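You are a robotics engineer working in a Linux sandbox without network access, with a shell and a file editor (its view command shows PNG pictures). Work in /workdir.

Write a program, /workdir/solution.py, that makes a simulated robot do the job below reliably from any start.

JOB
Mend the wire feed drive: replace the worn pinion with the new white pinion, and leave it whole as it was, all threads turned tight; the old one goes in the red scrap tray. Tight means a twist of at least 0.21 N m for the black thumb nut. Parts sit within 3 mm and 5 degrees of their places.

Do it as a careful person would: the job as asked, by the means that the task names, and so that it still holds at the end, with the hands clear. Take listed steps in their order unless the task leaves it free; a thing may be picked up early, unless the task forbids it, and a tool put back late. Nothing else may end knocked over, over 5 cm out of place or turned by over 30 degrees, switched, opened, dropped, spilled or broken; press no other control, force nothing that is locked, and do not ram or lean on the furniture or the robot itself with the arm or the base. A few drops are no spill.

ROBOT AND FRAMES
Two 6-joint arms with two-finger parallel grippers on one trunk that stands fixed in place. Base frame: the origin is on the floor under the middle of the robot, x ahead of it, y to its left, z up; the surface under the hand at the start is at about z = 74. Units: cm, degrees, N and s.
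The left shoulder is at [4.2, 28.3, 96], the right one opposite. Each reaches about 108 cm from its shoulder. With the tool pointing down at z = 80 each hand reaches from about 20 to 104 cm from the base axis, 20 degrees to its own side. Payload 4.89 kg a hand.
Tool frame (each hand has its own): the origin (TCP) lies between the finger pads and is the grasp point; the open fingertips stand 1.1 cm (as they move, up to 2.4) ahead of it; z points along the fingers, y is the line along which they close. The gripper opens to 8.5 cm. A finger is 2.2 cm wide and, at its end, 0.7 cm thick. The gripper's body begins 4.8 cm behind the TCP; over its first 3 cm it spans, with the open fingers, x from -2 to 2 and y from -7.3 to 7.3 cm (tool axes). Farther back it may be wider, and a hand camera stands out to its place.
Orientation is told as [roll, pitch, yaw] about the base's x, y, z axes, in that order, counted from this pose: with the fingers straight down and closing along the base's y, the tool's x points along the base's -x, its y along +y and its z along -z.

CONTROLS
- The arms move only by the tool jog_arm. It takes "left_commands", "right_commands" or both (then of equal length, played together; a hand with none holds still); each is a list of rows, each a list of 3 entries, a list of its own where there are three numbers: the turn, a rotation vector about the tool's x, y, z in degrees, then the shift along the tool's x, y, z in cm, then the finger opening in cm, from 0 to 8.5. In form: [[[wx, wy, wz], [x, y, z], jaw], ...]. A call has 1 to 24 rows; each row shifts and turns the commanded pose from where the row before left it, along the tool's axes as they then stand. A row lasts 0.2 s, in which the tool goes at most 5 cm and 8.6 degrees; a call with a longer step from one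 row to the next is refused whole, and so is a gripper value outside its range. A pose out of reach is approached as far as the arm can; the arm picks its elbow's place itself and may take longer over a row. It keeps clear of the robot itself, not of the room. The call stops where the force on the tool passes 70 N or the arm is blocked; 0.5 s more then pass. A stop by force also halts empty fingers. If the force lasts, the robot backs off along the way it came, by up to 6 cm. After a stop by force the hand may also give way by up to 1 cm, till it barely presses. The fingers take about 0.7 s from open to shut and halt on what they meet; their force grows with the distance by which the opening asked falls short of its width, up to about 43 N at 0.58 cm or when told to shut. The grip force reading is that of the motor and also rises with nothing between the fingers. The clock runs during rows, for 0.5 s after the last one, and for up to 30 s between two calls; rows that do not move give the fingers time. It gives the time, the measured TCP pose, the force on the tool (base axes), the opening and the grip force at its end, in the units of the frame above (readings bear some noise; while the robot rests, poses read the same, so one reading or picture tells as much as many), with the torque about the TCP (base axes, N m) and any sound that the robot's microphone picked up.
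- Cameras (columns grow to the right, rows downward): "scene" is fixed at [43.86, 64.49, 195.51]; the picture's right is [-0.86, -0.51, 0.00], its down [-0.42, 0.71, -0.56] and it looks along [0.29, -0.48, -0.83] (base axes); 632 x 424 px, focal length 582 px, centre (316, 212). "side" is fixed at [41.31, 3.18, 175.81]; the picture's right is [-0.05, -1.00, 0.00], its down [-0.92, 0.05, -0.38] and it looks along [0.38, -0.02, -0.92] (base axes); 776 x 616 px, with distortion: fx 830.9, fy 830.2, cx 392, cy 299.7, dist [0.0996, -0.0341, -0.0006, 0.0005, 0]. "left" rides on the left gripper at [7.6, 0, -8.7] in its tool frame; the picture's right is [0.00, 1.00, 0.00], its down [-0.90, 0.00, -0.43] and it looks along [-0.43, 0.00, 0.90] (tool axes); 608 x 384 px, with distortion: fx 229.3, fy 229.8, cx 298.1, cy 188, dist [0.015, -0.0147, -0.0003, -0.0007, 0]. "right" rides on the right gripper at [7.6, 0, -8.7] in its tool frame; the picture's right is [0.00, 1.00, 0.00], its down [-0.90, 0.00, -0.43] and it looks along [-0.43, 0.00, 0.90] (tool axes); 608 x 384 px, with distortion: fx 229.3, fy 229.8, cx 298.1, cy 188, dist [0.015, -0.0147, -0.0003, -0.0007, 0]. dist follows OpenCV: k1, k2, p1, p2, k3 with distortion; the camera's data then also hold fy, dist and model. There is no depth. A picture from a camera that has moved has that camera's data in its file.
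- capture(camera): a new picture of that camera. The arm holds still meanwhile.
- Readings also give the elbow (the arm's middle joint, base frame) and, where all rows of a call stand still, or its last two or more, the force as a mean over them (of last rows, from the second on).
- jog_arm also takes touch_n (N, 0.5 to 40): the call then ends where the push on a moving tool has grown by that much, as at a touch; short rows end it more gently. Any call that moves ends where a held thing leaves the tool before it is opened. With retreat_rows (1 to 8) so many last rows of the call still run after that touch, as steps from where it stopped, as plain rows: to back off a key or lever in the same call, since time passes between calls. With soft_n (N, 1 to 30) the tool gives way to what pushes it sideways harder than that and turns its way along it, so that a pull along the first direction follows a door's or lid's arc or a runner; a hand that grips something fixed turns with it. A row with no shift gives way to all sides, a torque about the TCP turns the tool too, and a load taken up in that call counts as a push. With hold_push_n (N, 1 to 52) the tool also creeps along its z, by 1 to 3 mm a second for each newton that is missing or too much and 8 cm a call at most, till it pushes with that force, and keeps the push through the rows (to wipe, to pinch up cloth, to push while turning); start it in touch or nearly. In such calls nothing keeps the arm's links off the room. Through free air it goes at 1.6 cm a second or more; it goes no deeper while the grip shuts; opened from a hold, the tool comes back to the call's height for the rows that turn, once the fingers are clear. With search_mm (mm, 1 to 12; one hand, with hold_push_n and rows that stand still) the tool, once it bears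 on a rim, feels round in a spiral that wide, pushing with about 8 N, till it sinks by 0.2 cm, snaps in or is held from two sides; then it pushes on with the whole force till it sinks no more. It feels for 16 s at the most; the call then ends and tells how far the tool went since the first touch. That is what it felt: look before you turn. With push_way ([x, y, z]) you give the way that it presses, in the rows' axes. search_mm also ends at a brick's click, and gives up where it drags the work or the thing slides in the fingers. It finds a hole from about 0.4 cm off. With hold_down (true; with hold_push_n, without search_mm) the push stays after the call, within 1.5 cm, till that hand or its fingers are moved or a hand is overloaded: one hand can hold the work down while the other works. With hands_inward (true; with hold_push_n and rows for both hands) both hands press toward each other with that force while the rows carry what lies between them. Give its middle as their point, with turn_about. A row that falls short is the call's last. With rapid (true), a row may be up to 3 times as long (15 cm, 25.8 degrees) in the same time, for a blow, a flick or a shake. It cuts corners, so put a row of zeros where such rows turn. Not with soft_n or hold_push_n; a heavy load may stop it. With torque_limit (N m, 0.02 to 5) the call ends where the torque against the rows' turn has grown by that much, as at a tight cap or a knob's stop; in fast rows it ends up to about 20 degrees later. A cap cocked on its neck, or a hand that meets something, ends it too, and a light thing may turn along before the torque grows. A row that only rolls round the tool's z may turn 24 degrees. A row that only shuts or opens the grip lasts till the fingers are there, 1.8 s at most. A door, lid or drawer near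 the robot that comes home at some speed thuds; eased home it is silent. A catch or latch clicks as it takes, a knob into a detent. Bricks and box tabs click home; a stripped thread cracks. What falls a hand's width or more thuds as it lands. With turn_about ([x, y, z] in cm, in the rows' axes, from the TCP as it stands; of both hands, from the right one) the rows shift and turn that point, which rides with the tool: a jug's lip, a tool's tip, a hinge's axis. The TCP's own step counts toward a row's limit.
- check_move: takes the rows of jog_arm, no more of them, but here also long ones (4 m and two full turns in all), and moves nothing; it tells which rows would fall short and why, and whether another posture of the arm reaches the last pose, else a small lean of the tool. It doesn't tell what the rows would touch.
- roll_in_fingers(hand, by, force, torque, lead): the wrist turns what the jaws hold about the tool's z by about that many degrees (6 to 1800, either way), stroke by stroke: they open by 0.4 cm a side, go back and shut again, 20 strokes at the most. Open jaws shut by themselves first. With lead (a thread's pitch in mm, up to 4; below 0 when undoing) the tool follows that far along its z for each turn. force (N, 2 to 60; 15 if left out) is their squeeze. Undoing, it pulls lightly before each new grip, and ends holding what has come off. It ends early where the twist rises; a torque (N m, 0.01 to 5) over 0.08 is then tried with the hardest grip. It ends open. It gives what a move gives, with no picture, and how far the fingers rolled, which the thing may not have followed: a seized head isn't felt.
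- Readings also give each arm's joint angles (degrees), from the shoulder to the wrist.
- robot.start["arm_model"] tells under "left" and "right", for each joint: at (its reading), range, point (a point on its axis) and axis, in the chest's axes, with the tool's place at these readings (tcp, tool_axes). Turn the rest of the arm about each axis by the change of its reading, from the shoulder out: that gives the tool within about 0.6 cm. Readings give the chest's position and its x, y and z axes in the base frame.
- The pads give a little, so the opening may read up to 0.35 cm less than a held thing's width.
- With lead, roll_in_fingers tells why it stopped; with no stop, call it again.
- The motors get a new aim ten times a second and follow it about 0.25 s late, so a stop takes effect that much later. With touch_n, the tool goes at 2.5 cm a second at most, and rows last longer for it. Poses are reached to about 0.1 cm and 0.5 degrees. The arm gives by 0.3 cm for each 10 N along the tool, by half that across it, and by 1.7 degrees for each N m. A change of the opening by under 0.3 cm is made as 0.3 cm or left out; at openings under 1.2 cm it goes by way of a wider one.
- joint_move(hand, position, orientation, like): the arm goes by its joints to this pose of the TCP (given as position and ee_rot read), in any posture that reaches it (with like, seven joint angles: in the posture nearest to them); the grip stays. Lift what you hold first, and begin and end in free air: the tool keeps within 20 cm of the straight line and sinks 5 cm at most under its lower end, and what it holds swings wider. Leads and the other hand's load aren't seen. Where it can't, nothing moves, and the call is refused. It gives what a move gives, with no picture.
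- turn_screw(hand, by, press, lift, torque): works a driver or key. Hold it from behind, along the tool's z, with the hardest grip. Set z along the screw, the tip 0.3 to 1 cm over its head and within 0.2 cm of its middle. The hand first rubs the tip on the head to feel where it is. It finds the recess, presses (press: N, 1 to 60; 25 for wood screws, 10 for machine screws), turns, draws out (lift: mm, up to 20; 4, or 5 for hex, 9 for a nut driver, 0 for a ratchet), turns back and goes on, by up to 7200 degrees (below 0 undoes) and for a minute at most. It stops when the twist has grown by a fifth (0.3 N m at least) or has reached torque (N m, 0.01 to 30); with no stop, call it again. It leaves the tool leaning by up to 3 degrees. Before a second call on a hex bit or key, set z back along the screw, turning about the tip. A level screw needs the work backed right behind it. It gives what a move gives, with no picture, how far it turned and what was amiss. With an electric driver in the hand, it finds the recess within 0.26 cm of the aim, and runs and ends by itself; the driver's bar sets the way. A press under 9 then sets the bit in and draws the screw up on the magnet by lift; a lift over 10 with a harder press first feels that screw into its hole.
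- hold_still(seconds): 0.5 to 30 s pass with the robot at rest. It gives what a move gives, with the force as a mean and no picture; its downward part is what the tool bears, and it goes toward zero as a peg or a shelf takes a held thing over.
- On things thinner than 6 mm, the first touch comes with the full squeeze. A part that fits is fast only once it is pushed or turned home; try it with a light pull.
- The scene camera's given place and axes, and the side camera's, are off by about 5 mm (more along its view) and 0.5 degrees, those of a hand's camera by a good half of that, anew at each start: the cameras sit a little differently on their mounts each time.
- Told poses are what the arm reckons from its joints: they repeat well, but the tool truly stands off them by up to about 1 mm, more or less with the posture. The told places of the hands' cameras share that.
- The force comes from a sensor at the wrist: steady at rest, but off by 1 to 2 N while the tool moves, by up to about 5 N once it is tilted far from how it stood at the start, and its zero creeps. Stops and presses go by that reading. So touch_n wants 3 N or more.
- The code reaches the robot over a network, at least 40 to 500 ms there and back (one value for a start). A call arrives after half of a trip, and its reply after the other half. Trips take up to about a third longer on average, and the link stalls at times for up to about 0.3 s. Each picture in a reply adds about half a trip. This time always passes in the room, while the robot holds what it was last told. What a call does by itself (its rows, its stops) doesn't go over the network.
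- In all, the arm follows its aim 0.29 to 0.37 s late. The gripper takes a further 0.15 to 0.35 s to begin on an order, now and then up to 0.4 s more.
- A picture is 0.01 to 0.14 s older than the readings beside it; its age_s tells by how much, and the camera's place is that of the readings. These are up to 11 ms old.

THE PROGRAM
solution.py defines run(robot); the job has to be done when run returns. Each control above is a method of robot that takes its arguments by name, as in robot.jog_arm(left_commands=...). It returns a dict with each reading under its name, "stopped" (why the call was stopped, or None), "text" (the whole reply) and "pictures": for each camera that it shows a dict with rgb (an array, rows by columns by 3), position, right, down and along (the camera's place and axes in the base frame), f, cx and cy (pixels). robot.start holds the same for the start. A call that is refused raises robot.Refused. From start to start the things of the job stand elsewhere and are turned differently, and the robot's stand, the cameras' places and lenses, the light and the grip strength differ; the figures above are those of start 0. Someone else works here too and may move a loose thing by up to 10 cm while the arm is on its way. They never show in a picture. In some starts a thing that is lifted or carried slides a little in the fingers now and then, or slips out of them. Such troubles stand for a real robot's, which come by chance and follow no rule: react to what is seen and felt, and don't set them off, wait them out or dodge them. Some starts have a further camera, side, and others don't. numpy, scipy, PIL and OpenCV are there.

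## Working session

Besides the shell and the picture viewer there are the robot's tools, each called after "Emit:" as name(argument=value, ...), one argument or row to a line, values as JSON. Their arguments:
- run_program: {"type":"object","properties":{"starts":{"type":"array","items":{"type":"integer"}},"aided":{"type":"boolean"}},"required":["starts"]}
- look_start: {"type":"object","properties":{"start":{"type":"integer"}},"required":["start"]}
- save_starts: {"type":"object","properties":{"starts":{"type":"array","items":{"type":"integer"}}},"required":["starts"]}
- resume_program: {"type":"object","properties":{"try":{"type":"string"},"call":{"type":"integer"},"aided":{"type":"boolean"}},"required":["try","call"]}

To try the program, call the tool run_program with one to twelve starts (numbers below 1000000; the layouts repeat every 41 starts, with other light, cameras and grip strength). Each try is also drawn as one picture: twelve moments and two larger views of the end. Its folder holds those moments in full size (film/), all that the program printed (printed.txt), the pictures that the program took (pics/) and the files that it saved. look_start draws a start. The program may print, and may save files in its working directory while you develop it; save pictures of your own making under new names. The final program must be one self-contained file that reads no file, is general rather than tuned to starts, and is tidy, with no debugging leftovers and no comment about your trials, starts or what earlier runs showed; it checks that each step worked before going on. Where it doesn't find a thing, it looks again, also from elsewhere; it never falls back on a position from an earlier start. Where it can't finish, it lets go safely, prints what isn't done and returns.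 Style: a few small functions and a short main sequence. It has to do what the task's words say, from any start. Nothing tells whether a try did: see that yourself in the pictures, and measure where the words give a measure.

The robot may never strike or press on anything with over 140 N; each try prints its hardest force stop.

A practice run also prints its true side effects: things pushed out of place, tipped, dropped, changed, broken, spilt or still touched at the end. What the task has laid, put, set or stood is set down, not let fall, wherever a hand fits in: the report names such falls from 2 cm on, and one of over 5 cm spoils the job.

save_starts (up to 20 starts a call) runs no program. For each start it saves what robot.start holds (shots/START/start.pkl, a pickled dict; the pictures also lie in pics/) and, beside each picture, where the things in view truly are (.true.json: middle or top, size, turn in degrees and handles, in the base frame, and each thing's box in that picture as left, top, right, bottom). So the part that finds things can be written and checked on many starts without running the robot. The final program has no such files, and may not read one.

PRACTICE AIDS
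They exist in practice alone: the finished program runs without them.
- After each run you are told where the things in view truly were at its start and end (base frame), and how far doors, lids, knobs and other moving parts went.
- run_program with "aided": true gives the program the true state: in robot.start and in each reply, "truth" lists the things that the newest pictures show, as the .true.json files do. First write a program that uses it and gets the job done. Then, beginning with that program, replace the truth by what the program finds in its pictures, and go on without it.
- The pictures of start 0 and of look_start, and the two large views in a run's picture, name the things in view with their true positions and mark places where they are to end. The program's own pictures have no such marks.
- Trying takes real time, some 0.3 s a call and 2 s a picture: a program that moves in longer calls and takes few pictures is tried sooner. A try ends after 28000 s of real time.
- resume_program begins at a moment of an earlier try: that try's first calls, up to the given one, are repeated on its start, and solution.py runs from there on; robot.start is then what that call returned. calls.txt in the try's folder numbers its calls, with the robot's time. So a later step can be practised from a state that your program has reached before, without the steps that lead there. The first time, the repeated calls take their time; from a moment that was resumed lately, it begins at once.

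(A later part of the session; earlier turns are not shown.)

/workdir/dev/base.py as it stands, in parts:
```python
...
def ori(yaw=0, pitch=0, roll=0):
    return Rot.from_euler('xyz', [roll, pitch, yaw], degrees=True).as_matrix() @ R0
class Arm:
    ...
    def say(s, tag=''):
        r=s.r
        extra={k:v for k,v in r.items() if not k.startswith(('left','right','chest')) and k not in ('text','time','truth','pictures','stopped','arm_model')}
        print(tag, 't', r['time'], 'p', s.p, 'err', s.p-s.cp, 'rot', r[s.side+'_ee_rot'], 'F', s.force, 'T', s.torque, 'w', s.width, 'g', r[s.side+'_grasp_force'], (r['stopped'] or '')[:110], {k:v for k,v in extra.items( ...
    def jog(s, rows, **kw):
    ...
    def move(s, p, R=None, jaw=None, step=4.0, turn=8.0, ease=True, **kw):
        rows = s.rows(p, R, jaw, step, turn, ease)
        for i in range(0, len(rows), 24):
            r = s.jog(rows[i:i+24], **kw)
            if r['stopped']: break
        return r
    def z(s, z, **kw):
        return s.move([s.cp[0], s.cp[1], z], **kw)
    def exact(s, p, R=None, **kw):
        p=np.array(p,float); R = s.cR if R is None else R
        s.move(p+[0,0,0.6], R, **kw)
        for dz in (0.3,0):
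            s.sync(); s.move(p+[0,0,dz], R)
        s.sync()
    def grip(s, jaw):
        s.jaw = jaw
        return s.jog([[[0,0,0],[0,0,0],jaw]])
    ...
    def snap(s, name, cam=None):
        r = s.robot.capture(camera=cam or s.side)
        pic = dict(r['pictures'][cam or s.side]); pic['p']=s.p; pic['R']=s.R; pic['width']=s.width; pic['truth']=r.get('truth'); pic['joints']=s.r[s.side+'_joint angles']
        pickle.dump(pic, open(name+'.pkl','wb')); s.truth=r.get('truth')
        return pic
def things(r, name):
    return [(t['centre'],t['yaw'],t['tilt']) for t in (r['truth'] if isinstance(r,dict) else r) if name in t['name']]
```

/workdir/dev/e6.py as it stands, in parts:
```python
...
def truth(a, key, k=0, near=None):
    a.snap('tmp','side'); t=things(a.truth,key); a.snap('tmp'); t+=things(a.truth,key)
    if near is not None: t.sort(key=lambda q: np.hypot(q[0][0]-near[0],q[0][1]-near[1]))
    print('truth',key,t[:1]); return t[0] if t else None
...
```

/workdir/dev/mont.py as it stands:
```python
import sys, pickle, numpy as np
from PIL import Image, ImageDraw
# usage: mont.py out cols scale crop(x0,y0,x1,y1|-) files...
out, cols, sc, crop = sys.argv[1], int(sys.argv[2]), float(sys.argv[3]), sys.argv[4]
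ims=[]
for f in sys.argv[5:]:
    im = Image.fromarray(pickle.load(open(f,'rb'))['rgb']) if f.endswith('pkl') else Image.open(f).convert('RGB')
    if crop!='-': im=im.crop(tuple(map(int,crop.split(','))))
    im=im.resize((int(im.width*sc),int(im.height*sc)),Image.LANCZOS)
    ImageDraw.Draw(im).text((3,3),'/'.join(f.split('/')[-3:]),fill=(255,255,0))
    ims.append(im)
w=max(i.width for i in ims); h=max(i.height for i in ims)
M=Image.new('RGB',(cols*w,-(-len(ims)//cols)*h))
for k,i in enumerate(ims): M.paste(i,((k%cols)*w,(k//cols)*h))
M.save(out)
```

```bash
cd /workdir; D=$(ls -d runs/* | tail -1); cut -c1-200 $D/printed.txt | head -48; tail -1 $D/calls.txt
```

```text
grip t 1077.3 p [61.94 21.96 77.87] err [-0.01 -0.01  0.02] rot [-0.4, 0.0, 90.1] F [0.  0.5 1.3] T [-0.08 -0.01  0.  ] w 2.28 g 42.5  
roller (0, 0) from [76.99 13.19 90.75] to [77.05 13.19 85.81] short 0.01 F [-1.   0.3  4.3] w 2.28 
roller (0, 0.2) from [76.94 13.35 90.79] to [76.98 13.25 85.82] short 0.02 F [-0.9 -3.3  5.4] w 2.28 
roller (-0.2, 0) from [76.79 13.22 90.83] to [76.76 13.2  88.31] short 2.51 F [-0.2  0.3  1.2] w 2.28 
roller (0, 0) from [77.02 13.16 90.83] to [76.97 13.18 85.81] short 0.01 F [-1.   0.8  4.6] w 2.28 
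truth roller [([77.0, 13.2, 83.1], -90.0, 0)]
grip t 1142.6 p [62.59 30.   77.9 ] err [0.   0.   0.02] rot [-0.3, 0.1, 89.9] F [-0.1  0.1  1. ] T [-0.04 -0.06  0.01] w 2.28 g 42.3  
roller (0, 0) from [76.95  6.79 90.78] to [76.97  6.8  85.81] short 0.01 F [-1.5  0.8  6.2] w 2.28 
truth roller [([77.0, 6.8, 83.1], -90.0, 0)]
grip t 1175.0 p [64.67  9.83 76.5 ] err [0.   0.   0.01] rot [0.2, -0.1, 85.8] F [0.  0.  1.3] T [-0.05 -0.04  0.01] w 3.0 g 42.5  
truth bar [([64.6, 9.8, 90.0], -94.0, 0)]
truth bar [([76.9, 10.0, 89.7], -90.0, 0)]
bar (0, 0) from [77.02 10.   89.62] to [76.97 10.05 87.16] short 0.26 F [-0.3  0.3  1.7] w 3.0 
bar (0, 0.1) from [77.03 10.11 89.53] to [76.94 10.05 87.18] short 0.28 F [0.2 0.  1.1] w 3.0 
bar (0, 0.2) from [77.04 10.2  89.62] to [77.05 10.2  89.48] short 2.58 F [0.2 0.2 1.4] w 3.0 
bar (0, -0.1) from [76.99  9.89 89.59] to [76.98  9.95 87.17] short 0.27 F [0.  0.3 1.6] w 3.0 
bar (0, -0.2) from [76.99  9.71 89.6 ] to [77.03  9.73 89.48] short 2.58 F [0.1 0.4 1.6] w 3.0 
bar (0.12, 0) from [77.19 10.04 89.65] to [77.19 10.05 89.49] short 2.59 F [-0.3 -0.2  1.4] w 3.0 
bar (-0.12, 0) from [76.89 10.   89.64] to [76.93 10.03 87.19] short 0.29 F [0.6 0.3 2.3] w 3.0 
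bar (0, 0) from [77.01  9.97 89.58] to [77.01  9.97 87.2 ] short 0.30 F [-0.2  0.   2. ] w 3.0 
truth bar [([77.0, 10.0, 84.9], -90.0, 0)]
grip t 1270.9 p [60.78  6.03 76.63] err [0.   0.01 0.01] rot [0.2, 0.0, 0.0] F [0.2 0.2 1.1] T [-0.03 -0.03 -0.01] w 2.71 g 42.9  
nut (0, 0) from [77.04 13.2  89.78] to [77.06 13.16 88.89] short 0.89 F [-0.4  0.   0.7] w 2.64 
nut (0, 0.1) from [76.93 13.31 89.79] to [76.93 13.27 89.07] short 1.07 F [ 0.8 -0.8  0.9] w 2.64 
nut (0, 0.2) from [76.96 13.45 89.76] to [77.01 13.43 89.13] short 1.13 F [ 0.1 -0.4  1.4] w 2.64 
nut (0, -0.2) from [77.07 13.03 89.8 ] to [77.05 13.1  88.56] short 0.56 F [0.1 0.1 1.2] w 2.64 
nut (0, 0) from [76.97 13.15 89.78] to [77.05 13.1  88.59] short 0.59 F [ 0.5 -0.2  1.2] w 2.64 
truth nut [([77.0, 13.2, 86.9], -149.0, 0)]
turn t 1329.7 p [77.04 13.15 88.49] err [ 0.04  -0.05  -0.003] rot [0.0, 0.0, -139.8] F [ 2.7 -3.2  0.4] T [ 0.06 -0.05  0.04] w 2.64 g 42.6  
regrip t 1336.5 p [76.95 13.19 88.51] err [-0.05  -0.01   0.017] rot [0.1, 0.0, 139.9] F [-1.9 -2.   0.5] T [-0.02 -0.01  0.  ] w 2.71 g 42.5  
turn t 1339.8 p [76.95 13.11 88.41] err [-0.05  -0.091  0.014] rot [0.3, -0.2, -140.2] F [-0.8 -3.4  2.8] T [-0.03 -0.03  0.01] w 2.71 g 42.7  
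regrip t 1346.6 p [76.96 13.21 88.36] err [-0.04   0.009 -0.036] rot [0.0, 0.1, 140.1] F [-1.3 -2.   1.2] T [-0.07  0.05 -0.01] w 2.81 g 42.9  
turn t 1349.8 p [76.95 13.1  88.27] err [-0.05  -0.101 -0.028] rot [0.1, 0.0, -140.1] F [-0.9 -3.6  0.6] T [ 0.04 -0.03  0.02] w 2.81 g 42.7  
regrip t 1356.2 p [76.96 13.17 88.27] err [-0.04  -0.031 -0.028] rot [0.2, 0.0, 140.0] F [-1.2 -1.8  1.1] T [-0.08  0.03 -0.01] w 2.77 g 43.4  
turn t 1359.4 p [76.95 13.08 88.17] err [-0.05  -0.121 -0.031] rot [0.3, -0.1, -140.2] F [-1.4 -3.7  2.4] T [0.01 0.01 0.01] w 2.77 g 42.9  
regrip t 1366.1 p [76.95 13.18 88.13] err [-0.05  -0.021 -0.071] rot [0.1, 0.2, 140.0] F [-1.4 -2.   0.7] T [-0.07 -0.04 -0.02] w 2.71 g 42.4  
turn t 1369.3 p [76.97 13.08 88.02] err [-0.03  -0.122 -0.084] rot [0.4, 0.0, -140.3] F [-1.7 -3.3  0.3] T [-0.08 -0.1   0.02] w 2.67 g 42.6  
regrip t 1375.5 p [76.96 13.18 88.04] err [-0.04  -0.022 -0.064] rot [0.2, -0.1, 139.8] F [-1.5 -2.   1. ] T [-0.02  0.03  0.01] w 2.71 g 42.7  
turn t 1378.7 p [76.97 13.09 87.93] err [-0.031 -0.112 -0.077] rot [0.2, -0.2, -140.2] F [-1.1 -2.4  3.1] T [-0.01 -0.01  0.01] w 2.67 g 42.9  
regrip t 1385.3 p [76.95 13.16 87.87] err [-0.051 -0.042 -0.137] rot [0.1, 0.3, 139.8] F [-1.4 -1.8  0.7] T [-0.04  0.01 -0.01] w 2.77 g 42.6  
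turn t 1389.0 p [76.97 13.1  87.89] err [-0.031 -0.103 -0.019] rot [0.1, -0.1, -140.0] F [-2.2 -3.1  2.8] T [-0.04  0.    0.03] w 2.77 g 43.1  
regrip t 1395.5 p [76.97 13.18 87.88] err [-0.031 -0.023 -0.029] rot [0.1, -0.1, 139.8] F [-1.7 -1.9  2.3] T [-0.06  0.02 -0.03] w 2.81 g 42.8  
turn t 1397.5 p [77.04 13.2  87.88] err [0. 0. 0.] rot [-0.1, -0.1, 75.4] F [0.1 0.  0.9] T [ 0.    0.   -0.05] w 2.81 g 42.9 stopped in row 4 (left hand): the torque grew by the amount asked; the com
truth nut [([77.0, 13.2, 86.2], -14.0, 0)]
tight t 1399.2 p [77.04 13.2  87.88] err [0. 0. 0.] rot [-0.1, -0.1, 73.6] F [-0.1 -0.4  0.2] T [ 0.05 -0.05  0.02] w 2.81 g 42.9  
tight t 1400.3 p [77.04 13.2  87.88] err [0. 0. 0.] rot [-0.1, -0.1, 71.7] F [ 0.4 -0.4 -0.1] T [0.03 0.01 0.02] w 2.81 g 43.0  
tight t 1401.3 p [77.04 13.2  87.88] err [0. 0. 0.] rot [-0.1, -0.1, 69.6] F [ 0.2 -0.3  0.4] T [ 0.02 -0.01  0.01] w 2.81 g 43.1  
tight t 1402.4 p [77.04 13.19 87.88] err [ 0.   -0.01  0.  ] rot [-0.1, -0.1, 67.6] F [ 0.3 -0.3  0. ] T [0.02 0.01 0.  ] w 2.81 g 42.9  
585 1623.5 s capture
```

```bash
cd /workdir
cat > dev/e7.py <<'EOF'
def run(robot):
    t0=time.time(); print('T0',t0)
    a = Arm(robot, 'left'); b=Arm(robot,'right')
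    C=np.array(things(robot.start,'bar')[0][0]); C[2]=0
    b.move([52,-45,107], ori(0))
    a.move([66,12,106], ori(0,-15)); a.snap('s0')
    a.move(C+[-3,0,97], ori(0)); a.say('v'); a.snap('s1')
    for k,yaw in enumerate((-135,-45,45,135)):
        a.move(C+[0,0,92], ori(yaw)); a.say('v'); a.snap('c%d'%k)
    a.move(C+[0,0,92], ori(90), jaw=3); a.snap('c4')
    a.move(C+[0,0,92], ori(0), jaw=8.5); a.snap('c5')
    print('T1',time.time())
EOF
cat dev/base.py dev/e7.py > solution.py
```

```text
(no output)
```

Emit:
run_program(
  starts=[1,2,3,7,9,14,29,33],
  aided=true,
)

```text
start 1: the program ran to its end; ended at 36 s after 17 calls; force stops 0; side effects: none; picture: runs/010_start1/film.png
truly, at the start (base frame, cm): white pinion middle [77.1, 12.6, 74.9], turned 11.0 degrees; brass wire guide middle [74.8, -5.0, 83.1], turned -90.0 degrees; red bearing bar middle [72.0, -5.0, 84.9], turned -90.0 degrees; steel feed roller middle [72.0, -1.8, 83.1], turned -90.0 degrees; steel feed roller middle [72.0, -8.2, 83.1], turned -90.0 degrees; black thumb nut middle [72.0, -1.8, 86.2], turned -90.0 degrees; black thumb nut middle [72.0, -8.2, 86.2], turned -90.0 degrees; worn pinion middle [72.0, -5.0, 82.0], turned -90.0 degrees; scrap top [75.0, -37.0, 74.4], turned -90.0 degrees; red scrap tray middle [75.0, -37.0, 75.5], turned -90.0 degrees
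truly, at the end (base frame, cm): white pinion middle [77.1, 12.6, 74.9], turned 11.0 degrees; brass wire guide middle [74.8, -5.0, 83.1], turned -90.0 degrees; red bearing bar middle [72.0, -5.0, 84.9], turned -90.0 degrees; steel feed roller middle [72.0, -1.8, 83.1], turned -90.0 degrees; steel feed roller middle [72.0, -8.2, 83.1], turned -90.0 degrees; black thumb nut middle [72.0, -1.8, 86.2], turned -90.0 degrees; black thumb nut middle [72.0, -8.2, 86.2], turned -90.0 degrees; worn pinion middle [72.0, -5.0, 82.0], turned -90.0 degrees; scrap top [75.0, -37.0, 74.4], turned -90.0 degrees; leaflet middle [105.6, 4.3, 87.3], turned -92.0 degrees; red scrap tray middle [75.0, -37.0, 75.5], turned -90.0 degrees
T0 1798270693.9081702
v t 7.9 p [69.   -5.   97.02] err [ 0.   -0.    0.02] rot [-0.2, 0.1, 0.2] F [-0.3  0.3  0. ] T [-0.06 -0.03 -0.02] w 8.51 g 0.0  
v t 13.4 p [72.   -5.01 92.02] err [ 0.   -0.01  0.02] rot [-0.1, -0.3, -135.0] F [-0.1 -0.6  0.2] T [ 0.07 -0.02  0.  ] w 8.51 g 0.0  
v t 17.9 p [71.99 -5.02 92.06] err [-0.01 -0.02  0.06] rot [0.0, -0.2, -44.9] F [-0.7 -0.1  0.3] T [ 0.03 -0.12 -0.02] w 8.51 g 0.0  
v t 22.5 p [72.   -5.03 92.05] err [-0.   -0.03  0.05] rot [-0.1, 0.0, 44.9] F [-0.6 -0.5  0.4] T [ 0.08 -0.11 -0.01] w 8.51 g 0.0  
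v t 27.1 p [72.   -5.04 92.06] err [-0.   -0.04  0.06] rot [0.0, -0.1, 134.9] F [-0.1  0.2  0. ] T [-0.01 -0.02 -0.01] w 8.51 g 0.0  
T1 1798270716.0457299

start 2: the program ran to its end; ended at 37 s after 17 calls; force stops 0; side effects: none; picture: runs/010_start2/film.png
truly, at the start (base frame, cm): white pinion middle [85.5, 28.5, 74.9], turned 126.0 degrees; brass wire guide middle [84.9, 15.0, 83.1], turned -90.0 degrees; red bearing bar middle [82.0, 15.0, 84.9], turned -90.0 degrees; steel feed roller middle [82.0, 18.2, 83.1], turned -90.0 degrees; steel feed roller middle [82.0, 11.8, 83.1], turned -90.0 degrees; black thumb nut middle [82.0, 18.2, 86.2], turned -90.0 degrees; black thumb nut middle [82.0, 11.8, 86.2], turned -90.0 degrees; worn pinion middle [82.0, 15.0, 82.0], turned -90.0 degrees; scrap top [85.0, -17.0, 74.4], turned -90.0 degrees
truly, at the end (base frame, cm): white pinion middle [85.5, 28.5, 74.9], turned 126.0 degrees; brass wire guide middle [84.9, 15.0, 83.1], turned -90.0 degrees; red bearing bar middle [82.0, 15.0, 84.9], turned -90.0 degrees; steel feed roller middle [82.0, 18.2, 83.1], turned -90.0 degrees; steel feed roller middle [82.0, 11.8, 83.1], turned -90.0 degrees; blue pinion cap middle [82.0, 15.0, 83.6], turned -90.0 degrees; black thumb nut middle [82.0, 18.2, 86.2], turned -90.0 degrees; black thumb nut middle [82.0, 11.8, 86.2], turned -90.0 degrees; worn pinion middle [82.0, 15.0, 82.0], turned -90.0 degrees; scrap top [85.0, -17.0, 74.4], turned -90.0 degrees; leaflet middle [115.3, 26.7, 87.3], turned -89.0 degrees; red scrap tray middle [85.0, -17.0, 75.5], turned -90.0 degrees
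T0 1798270694.1024077
v t 8.8 p [78.99 15.02 96.97] err [-0.01  0.02 -0.03] rot [0.1, -0.2, 0.1] F [-0.7  0.3  0.2] T [-0.05 -0.11  0.02] w 8.53 g 0.1  
v t 14.5 p [81.96 15.03 92.03] err [-0.04  0.03  0.03] rot [-0.2, 0.1, -135.3] F [-0.6  0.2  0.4] T [-0.05 -0.1   0.  ] w 8.53 g 0.1  
v t 19.1 p [81.94 15.03 92.01] err [-0.06  0.03  0.01] rot [0.0, 0.1, -44.9] F [-0.6  0.2  0.2] T [-0.03 -0.08 -0.01] w 8.53 g 0.0  
v t 23.8 p [81.95 15.02 92.03] err [-0.05  0.02  0.03] rot [0.1, 0.2, 44.8] F [-0.1  0.1  0.4] T [-0.03 -0.04  0.01] w 8.53 g 0.1  
v t 28.4 p [81.94 15.03 92.01] err [-0.06  0.03  0.01] rot [0.2, -0.1, 134.8] F [-0.3 -0.2  0.7] T [ 0.02 -0.04  0.  ] w 8.53 g 0.0  
T1 1798270716.9146836

start 3: the program ran to its end; ended at 30 s after 17 calls; force stops 0; side effects: none; picture: runs/010_start3/film.png
truly, at the start (base frame, cm): white pinion middle [71.7, 21.6, 74.9], turned 146.0 degrees; brass wire guide middle [79.9, 5.0, 83.1], turned -90.0 degrees; red bearing bar middle [77.0, 5.0, 84.9], turned -90.0 degrees; steel feed roller middle [77.0, 8.2, 83.1], turned -90.0 degrees; steel feed roller middle [77.0, 1.8, 83.1], turned -90.0 degrees; black thumb nut middle [77.0, 8.2, 86.2], turned -90.0 degrees; black thumb nut middle [77.0, 1.8, 86.2], turned -90.0 degrees; worn pinion middle [77.0, 5.0, 82.0], turned -90.0 degrees; scrap top [80.0, -27.0, 74.4], turned -90.0 degrees; red scrap tray middle [80.0, -27.0, 75.5], turned -90.0 degrees
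truly, at the end (base frame, cm): white pinion middle [71.7, 21.6, 74.9], turned 146.0 degrees; brass wire guide middle [79.9, 5.0, 83.1], turned -90.0 degrees; red bearing bar middle [77.0, 5.0, 84.9], turned -90.0 degrees; steel feed roller middle [77.0, 8.2, 83.1], turned -90.0 degrees; steel feed roller middle [77.0, 1.8, 83.1], turned -90.0 degrees; blue pinion cap middle [77.0, 5.0, 83.6], turned -90.0 degrees; black thumb nut middle [77.0, 8.2, 86.2], turned -90.0 degrees; black thumb nut middle [77.0, 1.8, 86.2], turned -90.0 degrees; worn pinion middle [77.0, 5.0, 82.0], turned -90.0 degrees; scrap top [80.0, -27.0, 74.4], turned -90.0 degrees; leaflet middle [109.0, 10.5, 87.3], turned -102.0 degrees; red scrap tray middle [80.0, -27.0, 75.5], turned -90.0 degrees
T0 1798270722.1882107
v t 7.3 p [73.97  5.   96.99] err [-0.03  0.   -0.01] rot [0.0, -0.2, 0.0] F [-0.2  0.2  0.2] T [-0.03 -0.04 -0.01] w 8.52 g 0.1  
v t 12.1 p [77.01  5.03 92.06] err [0.01 0.03 0.06] rot [-0.3, -0.1, -134.8] F [ 0.1 -0.6  0.2] T [0.08 0.02 0.01] w 8.52 g 0.1  
v t 15.8 p [77.    5.04 92.03] err [0.   0.04 0.03] rot [-0.1, -0.2, -44.8] F [-0.1  0.2 -0.4] T [-0.02 -0.02  0.02] w 8.52 g 0.1  
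v t 19.6 p [77.    5.03 92.03] err [0.   0.03 0.03] rot [0.0, -0.2, 45.0] F [ 0.1 -0.2  0.3] T [0.01 0.01 0.  ] w 8.52 g 0.1  
v t 23.4 p [77.    5.04 92.05] err [0.   0.04 0.05] rot [0.0, 0.1, 135.1] F [-0.2 -0.3 -0.3] T [ 0.04 -0.02  0.01] w 8.52 g 0.2  
T1 1798270740.051281

start 7: the program ran to its end; ended at 39 s after 17 calls; force stops 0; side effects: none; picture: runs/010_start7/film.png
truly, at the start (base frame, cm): white pinion middle [81.4, 28.0, 74.9], turned -44.0 degrees; brass wire guide middle [79.9, 5.0, 83.1], turned -90.0 degrees; red bearing bar middle [77.0, 5.0, 84.9], turned -90.0 degrees; steel feed roller middle [77.0, 8.2, 83.1], turned -90.0 degrees; steel feed roller middle [77.0, 1.8, 83.1], turned -90.0 degrees; black thumb nut middle [77.0, 8.2, 86.2], turned -90.0 degrees; black thumb nut middle [77.0, 1.8, 86.2], turned -90.0 degrees; worn pinion middle [77.0, 5.0, 82.0], turned -90.0 degrees; scrap top [80.0, -27.0, 74.4], turned -90.0 degrees; red scrap tray middle [80.0, -27.0, 75.5], turned -90.0 degrees
truly, at the end (base frame, cm): white pinion middle [81.4, 28.0, 74.9], turned -44.0 degrees; brass wire guide middle [79.9, 5.0, 83.1], turned -90.0 degrees; red bearing bar middle [77.0, 5.0, 84.9], turned -90.0 degrees; steel feed roller middle [77.0, 8.2, 83.1], turned -90.0 degrees; steel feed roller middle [77.0, 1.8, 83.1], turned -90.0 degrees; black thumb nut middle [77.0, 8.2, 86.2], turned -90.0 degrees; black thumb nut middle [77.0, 1.8, 86.2], turned -90.0 degrees; worn pinion middle [77.0, 5.0, 82.0], turned -90.0 degrees; scrap top [80.0, -27.0, 74.4], turned -90.0 degrees; leaflet middle [106.8, 8.9, 87.3], turned -84.0 degrees; red scrap tray middle [80.0, -27.0, 75.5], turned -90.0 degrees
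T0 1798270723.402487
v t 8.9 p [74.03  5.01 97.02] err [0.03 0.01 0.02] rot [0.1, 0.1, 0.1] F [-0.4  0.   0.2] T [ 0.   -0.04  0.01] w 8.52 g 0.2  
v t 14.9 p [77.01  5.01 92.02] err [0.01 0.01 0.02] rot [-0.1, 0.0, -135.0] F [-0.5 -0.1  0.2] T [ 0.03 -0.06  0.01] w 8.52 g 0.0  
v t 19.7 p [77.01  5.   92.03] err [0.01 0.   0.03] rot [0.2, -0.1, -44.9] F [-0.3  0.2  0.3] T [-0.01 -0.04  0.01] w 8.52 g 0.1  
v t 24.5 p [77.02  4.99 92.06] err [ 0.02 -0.01  0.06] rot [-0.2, -0.2, 45.0] F [-0.1  0.1 -0.1] T [0.   0.02 0.  ] w 8.52 g 0.0  
v t 29.3 p [77.03  4.99 92.07] err [ 0.03 -0.01  0.07] rot [-0.2, -0.1, 134.9] F [0.  0.3 0. ] T [-0.02  0.02  0.01] w 8.52 g 0.1  
T1 1798270744.0518582

start 9: the program ran to its end; ended at 34 s after 17 calls; force stops 0; side effects: none; picture: runs/010_start9/film.png
truly, at the start (base frame, cm): white pinion middle [71.1, -1.4, 74.9], turned 168.0 degrees; brass wire guide middle [84.8, 0.0, 83.1], turned -90.0 degrees; red bearing bar middle [82.0, 0.0, 84.9], turned -90.0 degrees; steel feed roller middle [82.0, 3.2, 83.1], turned -90.0 degrees; steel feed roller middle [82.0, -3.2, 83.1], turned -90.0 degrees; blue pinion cap middle [82.0, 0.0, 83.6], turned -90.0 degrees; black thumb nut middle [82.0, 3.2, 86.2], turned -90.0 degrees; black thumb nut middle [82.0, -3.2, 86.2], turned -90.0 degrees; worn pinion middle [82.0, 0.0, 82.0], turned -90.0 degrees; scrap top [85.0, -32.0, 74.4], turned -90.0 degrees
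truly, at the end (base frame, cm): white pinion middle [71.1, -1.4, 74.9], turned 168.0 degrees; brass wire guide middle [84.8, 0.0, 83.1], turned -90.0 degrees; red bearing bar middle [82.0, 0.0, 84.9], turned -90.0 degrees; steel feed roller middle [82.0, 3.2, 83.1], turned -90.0 degrees; steel feed roller middle [82.0, -3.2, 83.1], turned -90.0 degrees; blue pinion cap middle [82.0, 0.0, 83.6], turned -90.0 degrees; black thumb nut middle [82.0, 3.2, 86.2], turned -90.0 degrees; black thumb nut middle [82.0, -3.2, 86.2], turned -90.0 degrees; worn pinion middle [82.0, 0.0, 82.0], turned -90.0 degrees; scrap top [85.0, -32.0, 74.4], turned -90.0 degrees; leaflet middle [111.1, 2.6, 87.3], turned -102.0 degrees; red scrap tray middle [85.0, -32.0, 75.5], turned -90.0 degrees
T0 1798270722.6497493
v t 7.7 p [78.91  0.   96.97] err [-0.09 -0.   -0.03] rot [-0.2, 0.1, 0.2] F [-0.2  0.  -0.4] T [-0.01 -0.02  0.  ] w 8.51 g 0.1  
v t 12.9 p [81.98 -0.03 92.06] err [-0.02 -0.03  0.06] rot [-0.2, 0.1, -134.8] F [-0.2  0.1  0. ] T [-0.02 -0.03  0.01] w 8.51 g 0.0  
v t 17.2 p [81.97 -0.04 92.05] err [-0.03 -0.04  0.05] rot [-0.1, 0.1, -45.3] F [0.  0.4 0. ] T [-0.07 -0.01  0.01] w 8.51 g 0.0  
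v t 21.4 p [81.97 -0.01 92.03] err [-0.03 -0.01  0.03] rot [0.0, 0.1, 44.9] F [-0.2  0.1 -0.2] T [-0.02 -0.02  0.  ] w 8.51 g 0.1  
v t 25.7 p [81.96 -0.02 92.03] err [-0.04 -0.02  0.03] rot [0.1, 0.1, 135.0] F [0.1 0.2 0. ] T [-0.03  0.01  0.02] w 8.51 g 0.1  
T1 1798270741.34745

start 14: the program ran to its end; ended at 34 s after 17 calls; force stops 0; side effects: none; picture: runs/010_start14/film.png
truly, at the start (base frame, cm): white pinion middle [68.4, 14.3, 74.9], turned 178.0 degrees; brass wire guide middle [74.8, 0.0, 83.1], turned -90.0 degrees; red bearing bar middle [72.0, 0.0, 84.9], turned -90.0 degrees; steel feed roller middle [72.0, 3.2, 83.1], turned -90.0 degrees; steel feed roller middle [72.0, -3.2, 83.1], turned -90.0 degrees; black thumb nut middle [72.0, 3.2, 86.2], turned -90.0 degrees; black thumb nut middle [72.0, -3.2, 86.2], turned -90.0 degrees; worn pinion middle [72.0, 0.0, 82.0], turned -90.0 degrees; scrap top [75.0, -32.0, 74.4], turned -90.0 degrees; red scrap tray middle [75.0, -32.0, 75.5], turned -90.0 degrees
truly, at the end (base frame, cm): white pinion middle [68.4, 14.3, 74.9], turned 178.0 degrees; brass wire guide middle [74.8, 0.0, 83.1], turned -90.0 degrees; red bearing bar middle [72.0, 0.0, 84.9], turned -90.0 degrees; steel feed roller middle [72.0, 3.2, 83.1], turned -90.0 degrees; steel feed roller middle [72.0, -3.2, 83.1], turned -90.0 degrees; black thumb nut middle [72.0, 3.2, 86.2], turned -90.0 degrees; black thumb nut middle [72.0, -3.2, 86.2], turned -90.0 degrees; worn pinion middle [72.0, 0.0, 82.0], turned -90.0 degrees; scrap top [75.0, -32.0, 74.4], turned -90.0 degrees; leaflet middle [107.4, -1.3, 87.3], turned -87.0 degrees; red scrap tray middle [75.0, -32.0, 75.5], turned -90.0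 degrees
T0 1798270693.5442252
v t 7.6 p [68.99 -0.01 96.97] err [-0.01 -0.01 -0.03] rot [0.2, -0.1, 0.2] F [0.1 0.8 0.6] T [-0.11  0.01  0.01] w 8.52 g 0.1  
v t 12.9 p [72.   -0.02 92.08] err [ 0.   -0.02  0.08] rot [-0.3, 0.0, -135.2] F [-0.3  0.1  0.2] T [-0.02 -0.05  0.01] w 8.52 g 0.2  
v t 17.3 p [72.01 -0.02 92.09] err [ 0.01 -0.02  0.09] rot [-0.1, 0.0, -45.2] F [-0.4 -0.3  0. ] T [ 0.04 -0.05  0.  ] w 8.52 g 0.1  
v t 21.6 p [72.02 -0.02 92.08] err [ 0.02 -0.02  0.08] rot [0.0, 0.0, 44.9] F [0.2 0.5 0.9] T [-0.07  0.03  0.  ] w 8.52 g 0.2  
v t 25.9 p [72.04 -0.03 92.11] err [ 0.04 -0.03  0.11] rot [0.0, -0.1, 135.1] F [-0.3  0.6 -0.1] T [-0.1  -0.04  0.01] w 8.52 g 0.0  
T1 1798270714.9220908

start 29: the program ran to its end; ended at 30 s after 17 calls; force stops 0; side effects: none; picture: runs/010_start29/film.png
truly, at the start (base frame, cm): white pinion middle [74.0, 7.4, 74.9], turned -51.0 degrees; brass wire guide middle [89.9, 10.0, 83.1], turned -90.0 degrees; red bearing bar middle [87.0, 10.0, 84.9], turned -90.0 degrees; steel feed roller middle [87.0, 13.2, 83.1], turned -90.0 degrees; steel feed roller middle [87.0, 6.8, 83.1], turned -90.0 degrees; black thumb nut middle [87.0, 13.2, 86.2], turned -90.0 degrees; black thumb nut middle [87.0, 6.8, 86.2], turned -90.0 degrees; worn pinion middle [87.0, 10.0, 82.0], turned -90.0 degrees; scrap top [90.0, -22.0, 74.4], turned -90.0 degrees
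truly, at the end (base frame, cm): white pinion middle [74.0, 7.4, 74.9], turned -51.0 degrees; brass wire guide middle [89.9, 10.0, 83.1], turned -90.0 degrees; red bearing bar middle [87.0, 10.0, 84.9], turned -90.0 degrees; steel feed roller middle [87.0, 13.2, 83.1], turned -90.0 degrees; steel feed roller middle [87.0, 6.8, 83.1], turned -90.0 degrees; blue pinion cap middle [87.0, 10.0, 83.6], turned -90.0 degrees; black thumb nut middle [87.0, 13.2, 86.2], turned -90.0 degrees; black thumb nut middle [87.0, 6.8, 86.2], turned -90.0 degrees; worn pinion middle [87.0, 10.0, 82.0], turned -90.0 degrees; scrap top [90.0, -22.0, 74.4], turned -90.0 degrees; leaflet middle [117.2, 9.5, 87.3], turned -82.0 degrees; red scrap tray middle [90.0, -22.0, 75.5], turned -90.0 degrees
T0 1798270693.335925
v t 7.8 p [84.04 10.01 97.02] err [0.04 0.01 0.02] rot [0.0, -0.1, 0.0] F [-0.2  0.2  0.1] T [-0.04 -0.03 -0.02] w 8.52 g 0.1  
v t 12.6 p [87.03 10.01 92.03] err [0.03 0.01 0.03] rot [-0.1, -0.2, -135.1] F [0.1 0.1 0.5] T [-0.02  0.02  0.  ] w 8.52 g 0.0  
v t 16.3 p [87.02  9.99 92.04] err [ 0.02 -0.01  0.04] rot [0.0, -0.2, -45.2] F [0.3 0.6 0.8] T [-0.09  0.02 -0.01] w 8.52 g 0.1  
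v t 20.0 p [87.03 10.04 92.05] err [0.03 0.04 0.05] rot [-0.1, 0.0, 45.0] F [-0.1  0.1  0.6] T [-0.02  0.    0.  ] w 8.52 g 0.0  
v t 23.8 p [87.04 10.03 92.01] err [0.04 0.03 0.01] rot [0.0, 0.0, 134.8] F [0.5 0.2 0.2] T [-0.02  0.09 -0.01] w 8.52 g 0.2  
T1 1798270712.9219186

start 33: the program ran to its end; ended at 38 s after 17 calls; force stops 0; side effects: none; picture: runs/010_start33/film.png
truly, at the start (base frame, cm): white pinion middle [69.6, 25.7, 74.9], turned -98.0 degrees; brass wire guide middle [79.8, 25.0, 83.1], turned -90.0 degrees; red bearing bar middle [77.0, 25.0, 84.9], turned -90.0 degrees; steel feed roller middle [77.0, 28.2, 83.1], turned -90.0 degrees; steel feed roller middle [77.0, 21.8, 83.1], turned -90.0 degrees; blue pinion cap middle [77.0, 25.0, 83.6], turned -90.0 degrees; black thumb nut middle [77.0, 28.2, 86.2], turned -90.0 degrees; black thumb nut middle [77.0, 21.8, 86.2], turned -90.0 degrees; worn pinion middle [77.0, 25.0, 82.0], turned -90.0 degrees; scrap top [80.0, -7.0, 74.4], turned -90.0 degrees
truly, at the end (base frame, cm): white pinion middle [69.6, 25.7, 74.9], turned -98.0 degrees; brass wire guide middle [79.8, 25.0, 83.1], turned -90.0 degrees; red bearing bar middle [77.0, 25.0, 84.9], turned -90.0 degrees; steel feed roller middle [77.0, 28.2, 83.1], turned -90.0 degrees; steel feed roller middle [77.0, 21.8, 83.1], turned -90.0 degrees; black thumb nut middle [77.0, 28.2, 86.2], turned -90.0 degrees; black thumb nut middle [77.0, 21.8, 86.2], turned -90.0 degrees; worn pinion middle [77.0, 25.0, 82.0], turned -90.0 degrees; scrap top [80.0, -7.0, 74.4], turned -90.0 degrees; leaflet middle [107.6, 27.1, 87.3], turned -87.0 degrees; red scrap tray middle [80.0, -7.0, 75.5], turned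 -90.0 degrees
T0 1798270723.0385478
v t 10.0 p [74.02 25.03 97.02] err [0.02 0.03 0.02] rot [-0.2, -0.1, 0.0] F [-0.4 -0.1  0.3] T [-0.01 -0.07  0.01] w 8.51 g 0.0  
v t 15.6 p [77.03 25.03 92.05] err [0.03 0.03 0.05] rot [-0.1, -0.1, -135.0] F [-0.2  0.   0.4] T [-0.01 -0.03  0.01] w 8.51 g 0.2  
v t 20.1 p [77.02 25.03 92.04] err [0.02 0.03 0.04] rot [0.0, -0.1, -45.2] F [-0.3  0.1  0.6] T [-0.02 -0.05 -0.01] w 8.51 g 0.0  
v t 24.7 p [77.04 25.03 92.05] err [0.04 0.03 0.05] rot [0.1, -0.1, 45.1] F [-0.1  0.   0.3] T [ 0.   -0.02  0.01] w 8.51 g 0.0  
v t 29.4 p [77.06 25.03 91.99] err [ 0.06  0.03 -0.01] rot [-0.1, -0.1, 135.1] F [-0.6 -0.1  0.5] T [ 0.01 -0.1   0.01] w 8.51 g 0.1  
T1 1798270743.7200308
```

```bash
cd /workdir; ls runs; grep -h '^T[01]' runs/01*/printed.txt
```

```text
003_start0
004_start0
005_start0
006_start0
007_start0
008_start0
009_start0
010_start1
010_start14
010_start2
010_start29
010_start3
010_start33
010_start7
010_start9
T0 1798270693.9081702
T1 1798270716.0457299
T0 1798270693.5442252
T1 1798270714.9220908
T0 1798270694.1024077
T1 1798270716.9146836
T0 1798270693.335925
T1 1798270712.9219186
T0 1798270722.1882107
T1 1798270740.051281
T0 1798270723.0385478
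T1 1798270743.7200308
T0 1798270723.402487
T1 1798270744.0518582
T0 1798270722.6497493
T1 1798270741.34745
```

```bash
cd /workdir; python3 dev/mont.py v/a.png 4 0.8 - $(for s in 1 29 33 14; do for n in s0 c0 c2 c4; do echo runs/010_start$s/$n.pkl; done; done)
```

```text
(no output)
```

View /workdir/v/a.png

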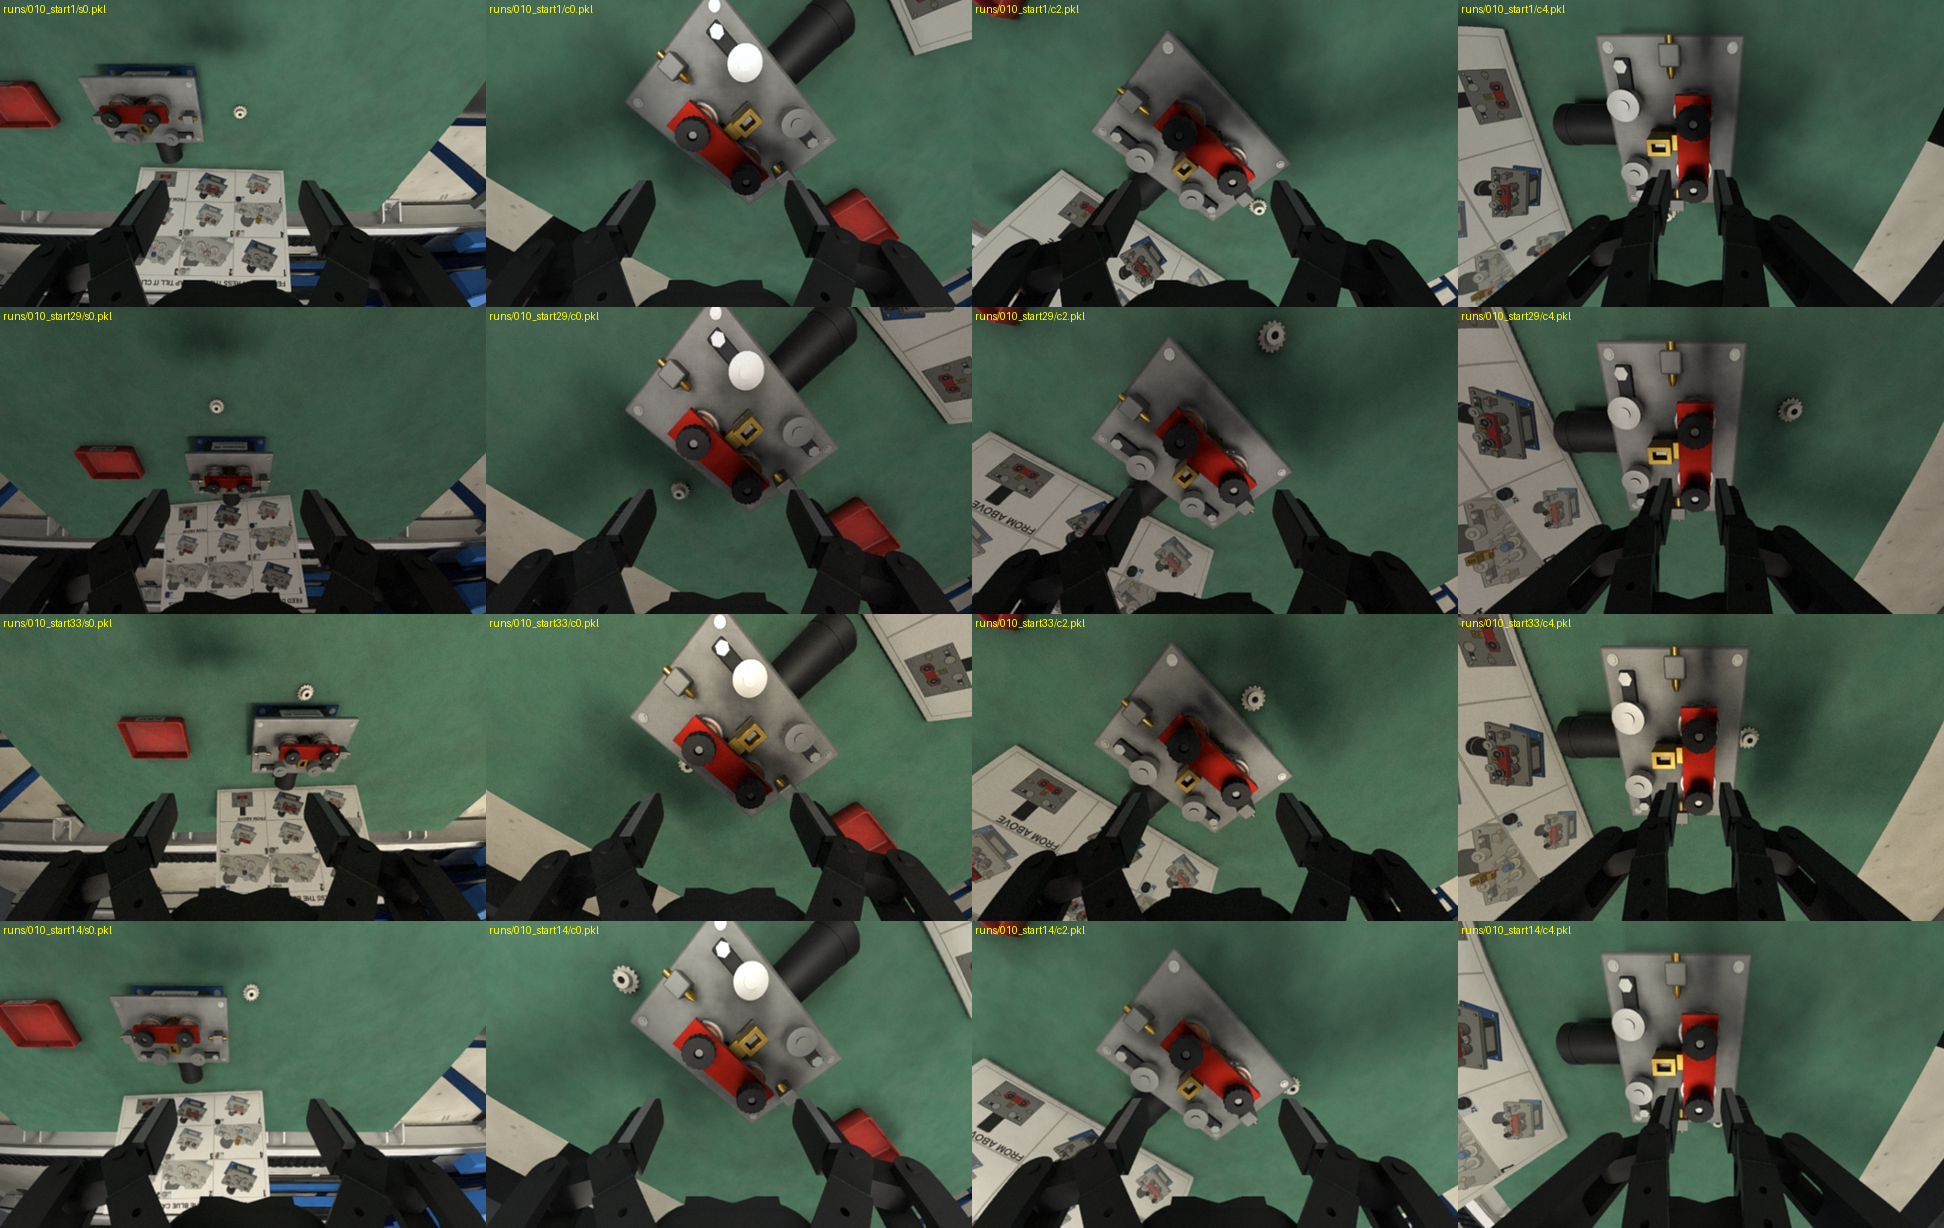

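```bash
cd /workdir; python3 - <<'EOF'
s=open('dev/e6.py').read()
s=s[:s.index('def run')]
s+='''
def curve(a, step, n, stop):
    out=[]
    for k in range(n):
        a.jog([[[0,0,step],[0,0,0],0]]+[[[0,0,0],[0,0,0],0]]*2)
        out.append('%.1f:%.2f%s'%(a.r['left_ee_rot'][2], a.torque[2], a.r.get('heard','')))
        if stop(a.torque[2]): break
    print(' '.join(out), 'w', a.width, flush=True)
def run(robot):
    a = Arm(robot, 'left')
    a.exact(C+[0,-3.2,88.0], ori(0)); a.grip(0); a.say('grip')
    curve(a,-3,25,lambda t:False)
    curve(a,3,40,lambda t:t>0.3)
    a.grip(3.8); a.z(92); a.move(C+[0,3.2,92], ori(100)); a.exact(C+[0,3.2,88.0]); a.grip(0)
    curve(a,5,50,lambda t:t>0.1)
    curve(a,2,40,lambda t:t>0.9)
    truth(a,'nut',near=(77,13))
'''
open('dev/e8.py','w').write(s)
EOF
cat dev/base.py dev/e8.py > solution.py
```

```text
(no output)
```

Emit:
resume_program(
  try="009_start0",
  call=585,
  aided=true,
)

```text
start 0: the program ran to its end; ended at 1665 s after 144 calls; force stops 1, the hardest at 78 N; side effects: fd nut0 is still touched; picture: runs/011_start0/film.png
truly, at the start (base frame, cm): white pinion middle [77.7, 23.9, 74.9], turned 141.0 degrees; brass wire guide middle [79.9, 10.0, 83.1], turned -90.0 degrees; red bearing bar middle [77.0, 10.0, 84.9], turned -90.0 degrees; steel feed roller middle [77.0, 13.2, 83.1], turned -90.0 degrees; steel feed roller middle [77.0, 6.8, 83.1], turned -90.0 degrees; black thumb nut middle [77.0, 13.2, 86.2], turned -90.0 degrees; black thumb nut middle [77.0, 6.8, 86.2], turned -90.0 degrees; worn pinion middle [77.0, 10.0, 82.0], turned -90.0 degrees; scrap top [80.0, -22.0, 74.4], turned -90.0 degrees; red scrap tray middle [80.0, -22.0, 75.5], turned -90.0 degrees
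truly, at the end (base frame, cm): white pinion middle [77.0, 10.0, 82.0], turned -21.0 degrees; brass wire guide middle [79.8, 10.0, 83.1], turned -90.0 degrees; red bearing bar middle [77.0, 10.0, 84.9], turned -90.0 degrees; steel feed roller middle [77.0, 13.2, 83.1], turned -90.0 degrees; steel feed roller middle [77.0, 6.8, 83.1], turned -90.0 degrees; black thumb nut middle [77.0, 13.2, 86.2], turned 170.0 degrees; black thumb nut middle [60.6, 14.2, 74.8], turned 34.0 degrees; worn pinion middle [54.8, 0.1, 74.9], turned -90.0 degrees; scrap top [80.0, -22.0, 74.4], turned -90.0 degrees; leaflet middle [111.1, 16.8, 87.3], turned -90.0 degrees; red scrap tray middle [80.0, -22.0, 75.5], turned -90.0 degrees
grip t 1456.6 p [76.96  7.58 88.64] err [ 0.09  0.06 -0.02] rot [1.3, 0.5, 0.4] F [-1.2  4.4  3.2] T [ 0.06  0.06 -0.02] w 0.0 g 0.2  {'stops so far': '1, the hardest at 78 N'}
3.3:0.02 6.5:-0.04 9.6:-0.03 12.4:-0.04 15.5:-0.04 18.3:-0.04 21.4:-0.06 24.2:-0.03 27.4:-0.08 30.4:-0.08 33.0:-0.04 36.3:-0.05 39.2:-0.06 42.3:-0.07 45.1:-0.06 48.3:-0.08 51.1:-0.08 54.2:-0.10 57.0:-0.08 60.3:-0.07 63.0:-0.14 66.2:-0.16 69.3:-0.15 72.3:-0.14 75.1:-0.16 w 0.17
72.4:-0.07 69.2:-0.11 66.5:-0.08 63.4:-0.09 60.2:-0.09 57.4:-0.08 54.3:-0.08 51.3:-0.07 48.3:-0.06 45.5:-0.05 42.2:-0.04 39.5:-0.03 36.4:-0.04 33.3:-0.03 30.5:-0.05 27.4:-0.02 24.5:-0.05 21.5:-0.02 18.4:-0.01 15.6:0.00 12.7:-0.02 9.4:-0.02 6.4:-0.01 3.6:-0.02 0.5:0.02 -2.5:0.00 -5.5:-0.01 -8.5:-0.02 -11.3:0.01 -14.3:0.01 -17.5:0.01 -20.5:0.02 -23.5:0.00 -26.2:0.02 -29.3:0.05 -32.4:0.04 -35.3:0.04 -38.4:0.03 -41.1:0.03 -44.5:0.06 w 0.07
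95.1:0.02 90.3:0.03 85.0:0.00 80.1:0.01 75.2:0.02 70.1:0.03 65.2:0.00 60.3:0.01 55.0:0.03 50.0:0.01 45.3:0.04 40.2:0.02 35.0:0.02 30.1:0.03 25.0:0.04 20.1:0.02 15.3:0.02 10.0:0.01 5.1:0.03 -0.1:0.04 -4.8:0.04 -10.0:0.06 -15.0:0.05 -19.7:0.09 -24.8:0.09 -29.6:0.16 w 2.77
-31.4:0.18 -33.7:0.16 -35.4:0.25 -37.6:0.20 -39.3:0.22 -41.4:0.35 -43.4:0.41 -45.2:0.33 -47.3:0.25 -49.6:0.31 -51.3:0.33 -53.4:0.31 -55.4:0.29 -57.7:0.15 -59.7:0.10 -61.6:0.04 -63.6:0.11 -66.0:-0.02 -67.8:-0.02 -69.6:0.11 -71.3:0.33 -73.3:0.34 -75.1:0.42 -77.1:0.49 -78.9:0.47 -81.0:0.49 -82.8:0.55 -85.3:0.44 -87.1:0.47 -88.9:0.38 -91.4:0.31 -93.4:0.36 -95.4:0.37 -97.3:0.34 -99.5:0.22 -101.2:0.30 -103.5:0.23 -105.5:0.23 -107.6:0.26 -109.5:0.19 w 2.77
truth nut [([77.0, 13.2, 86.2], 170.0, 0)]
```

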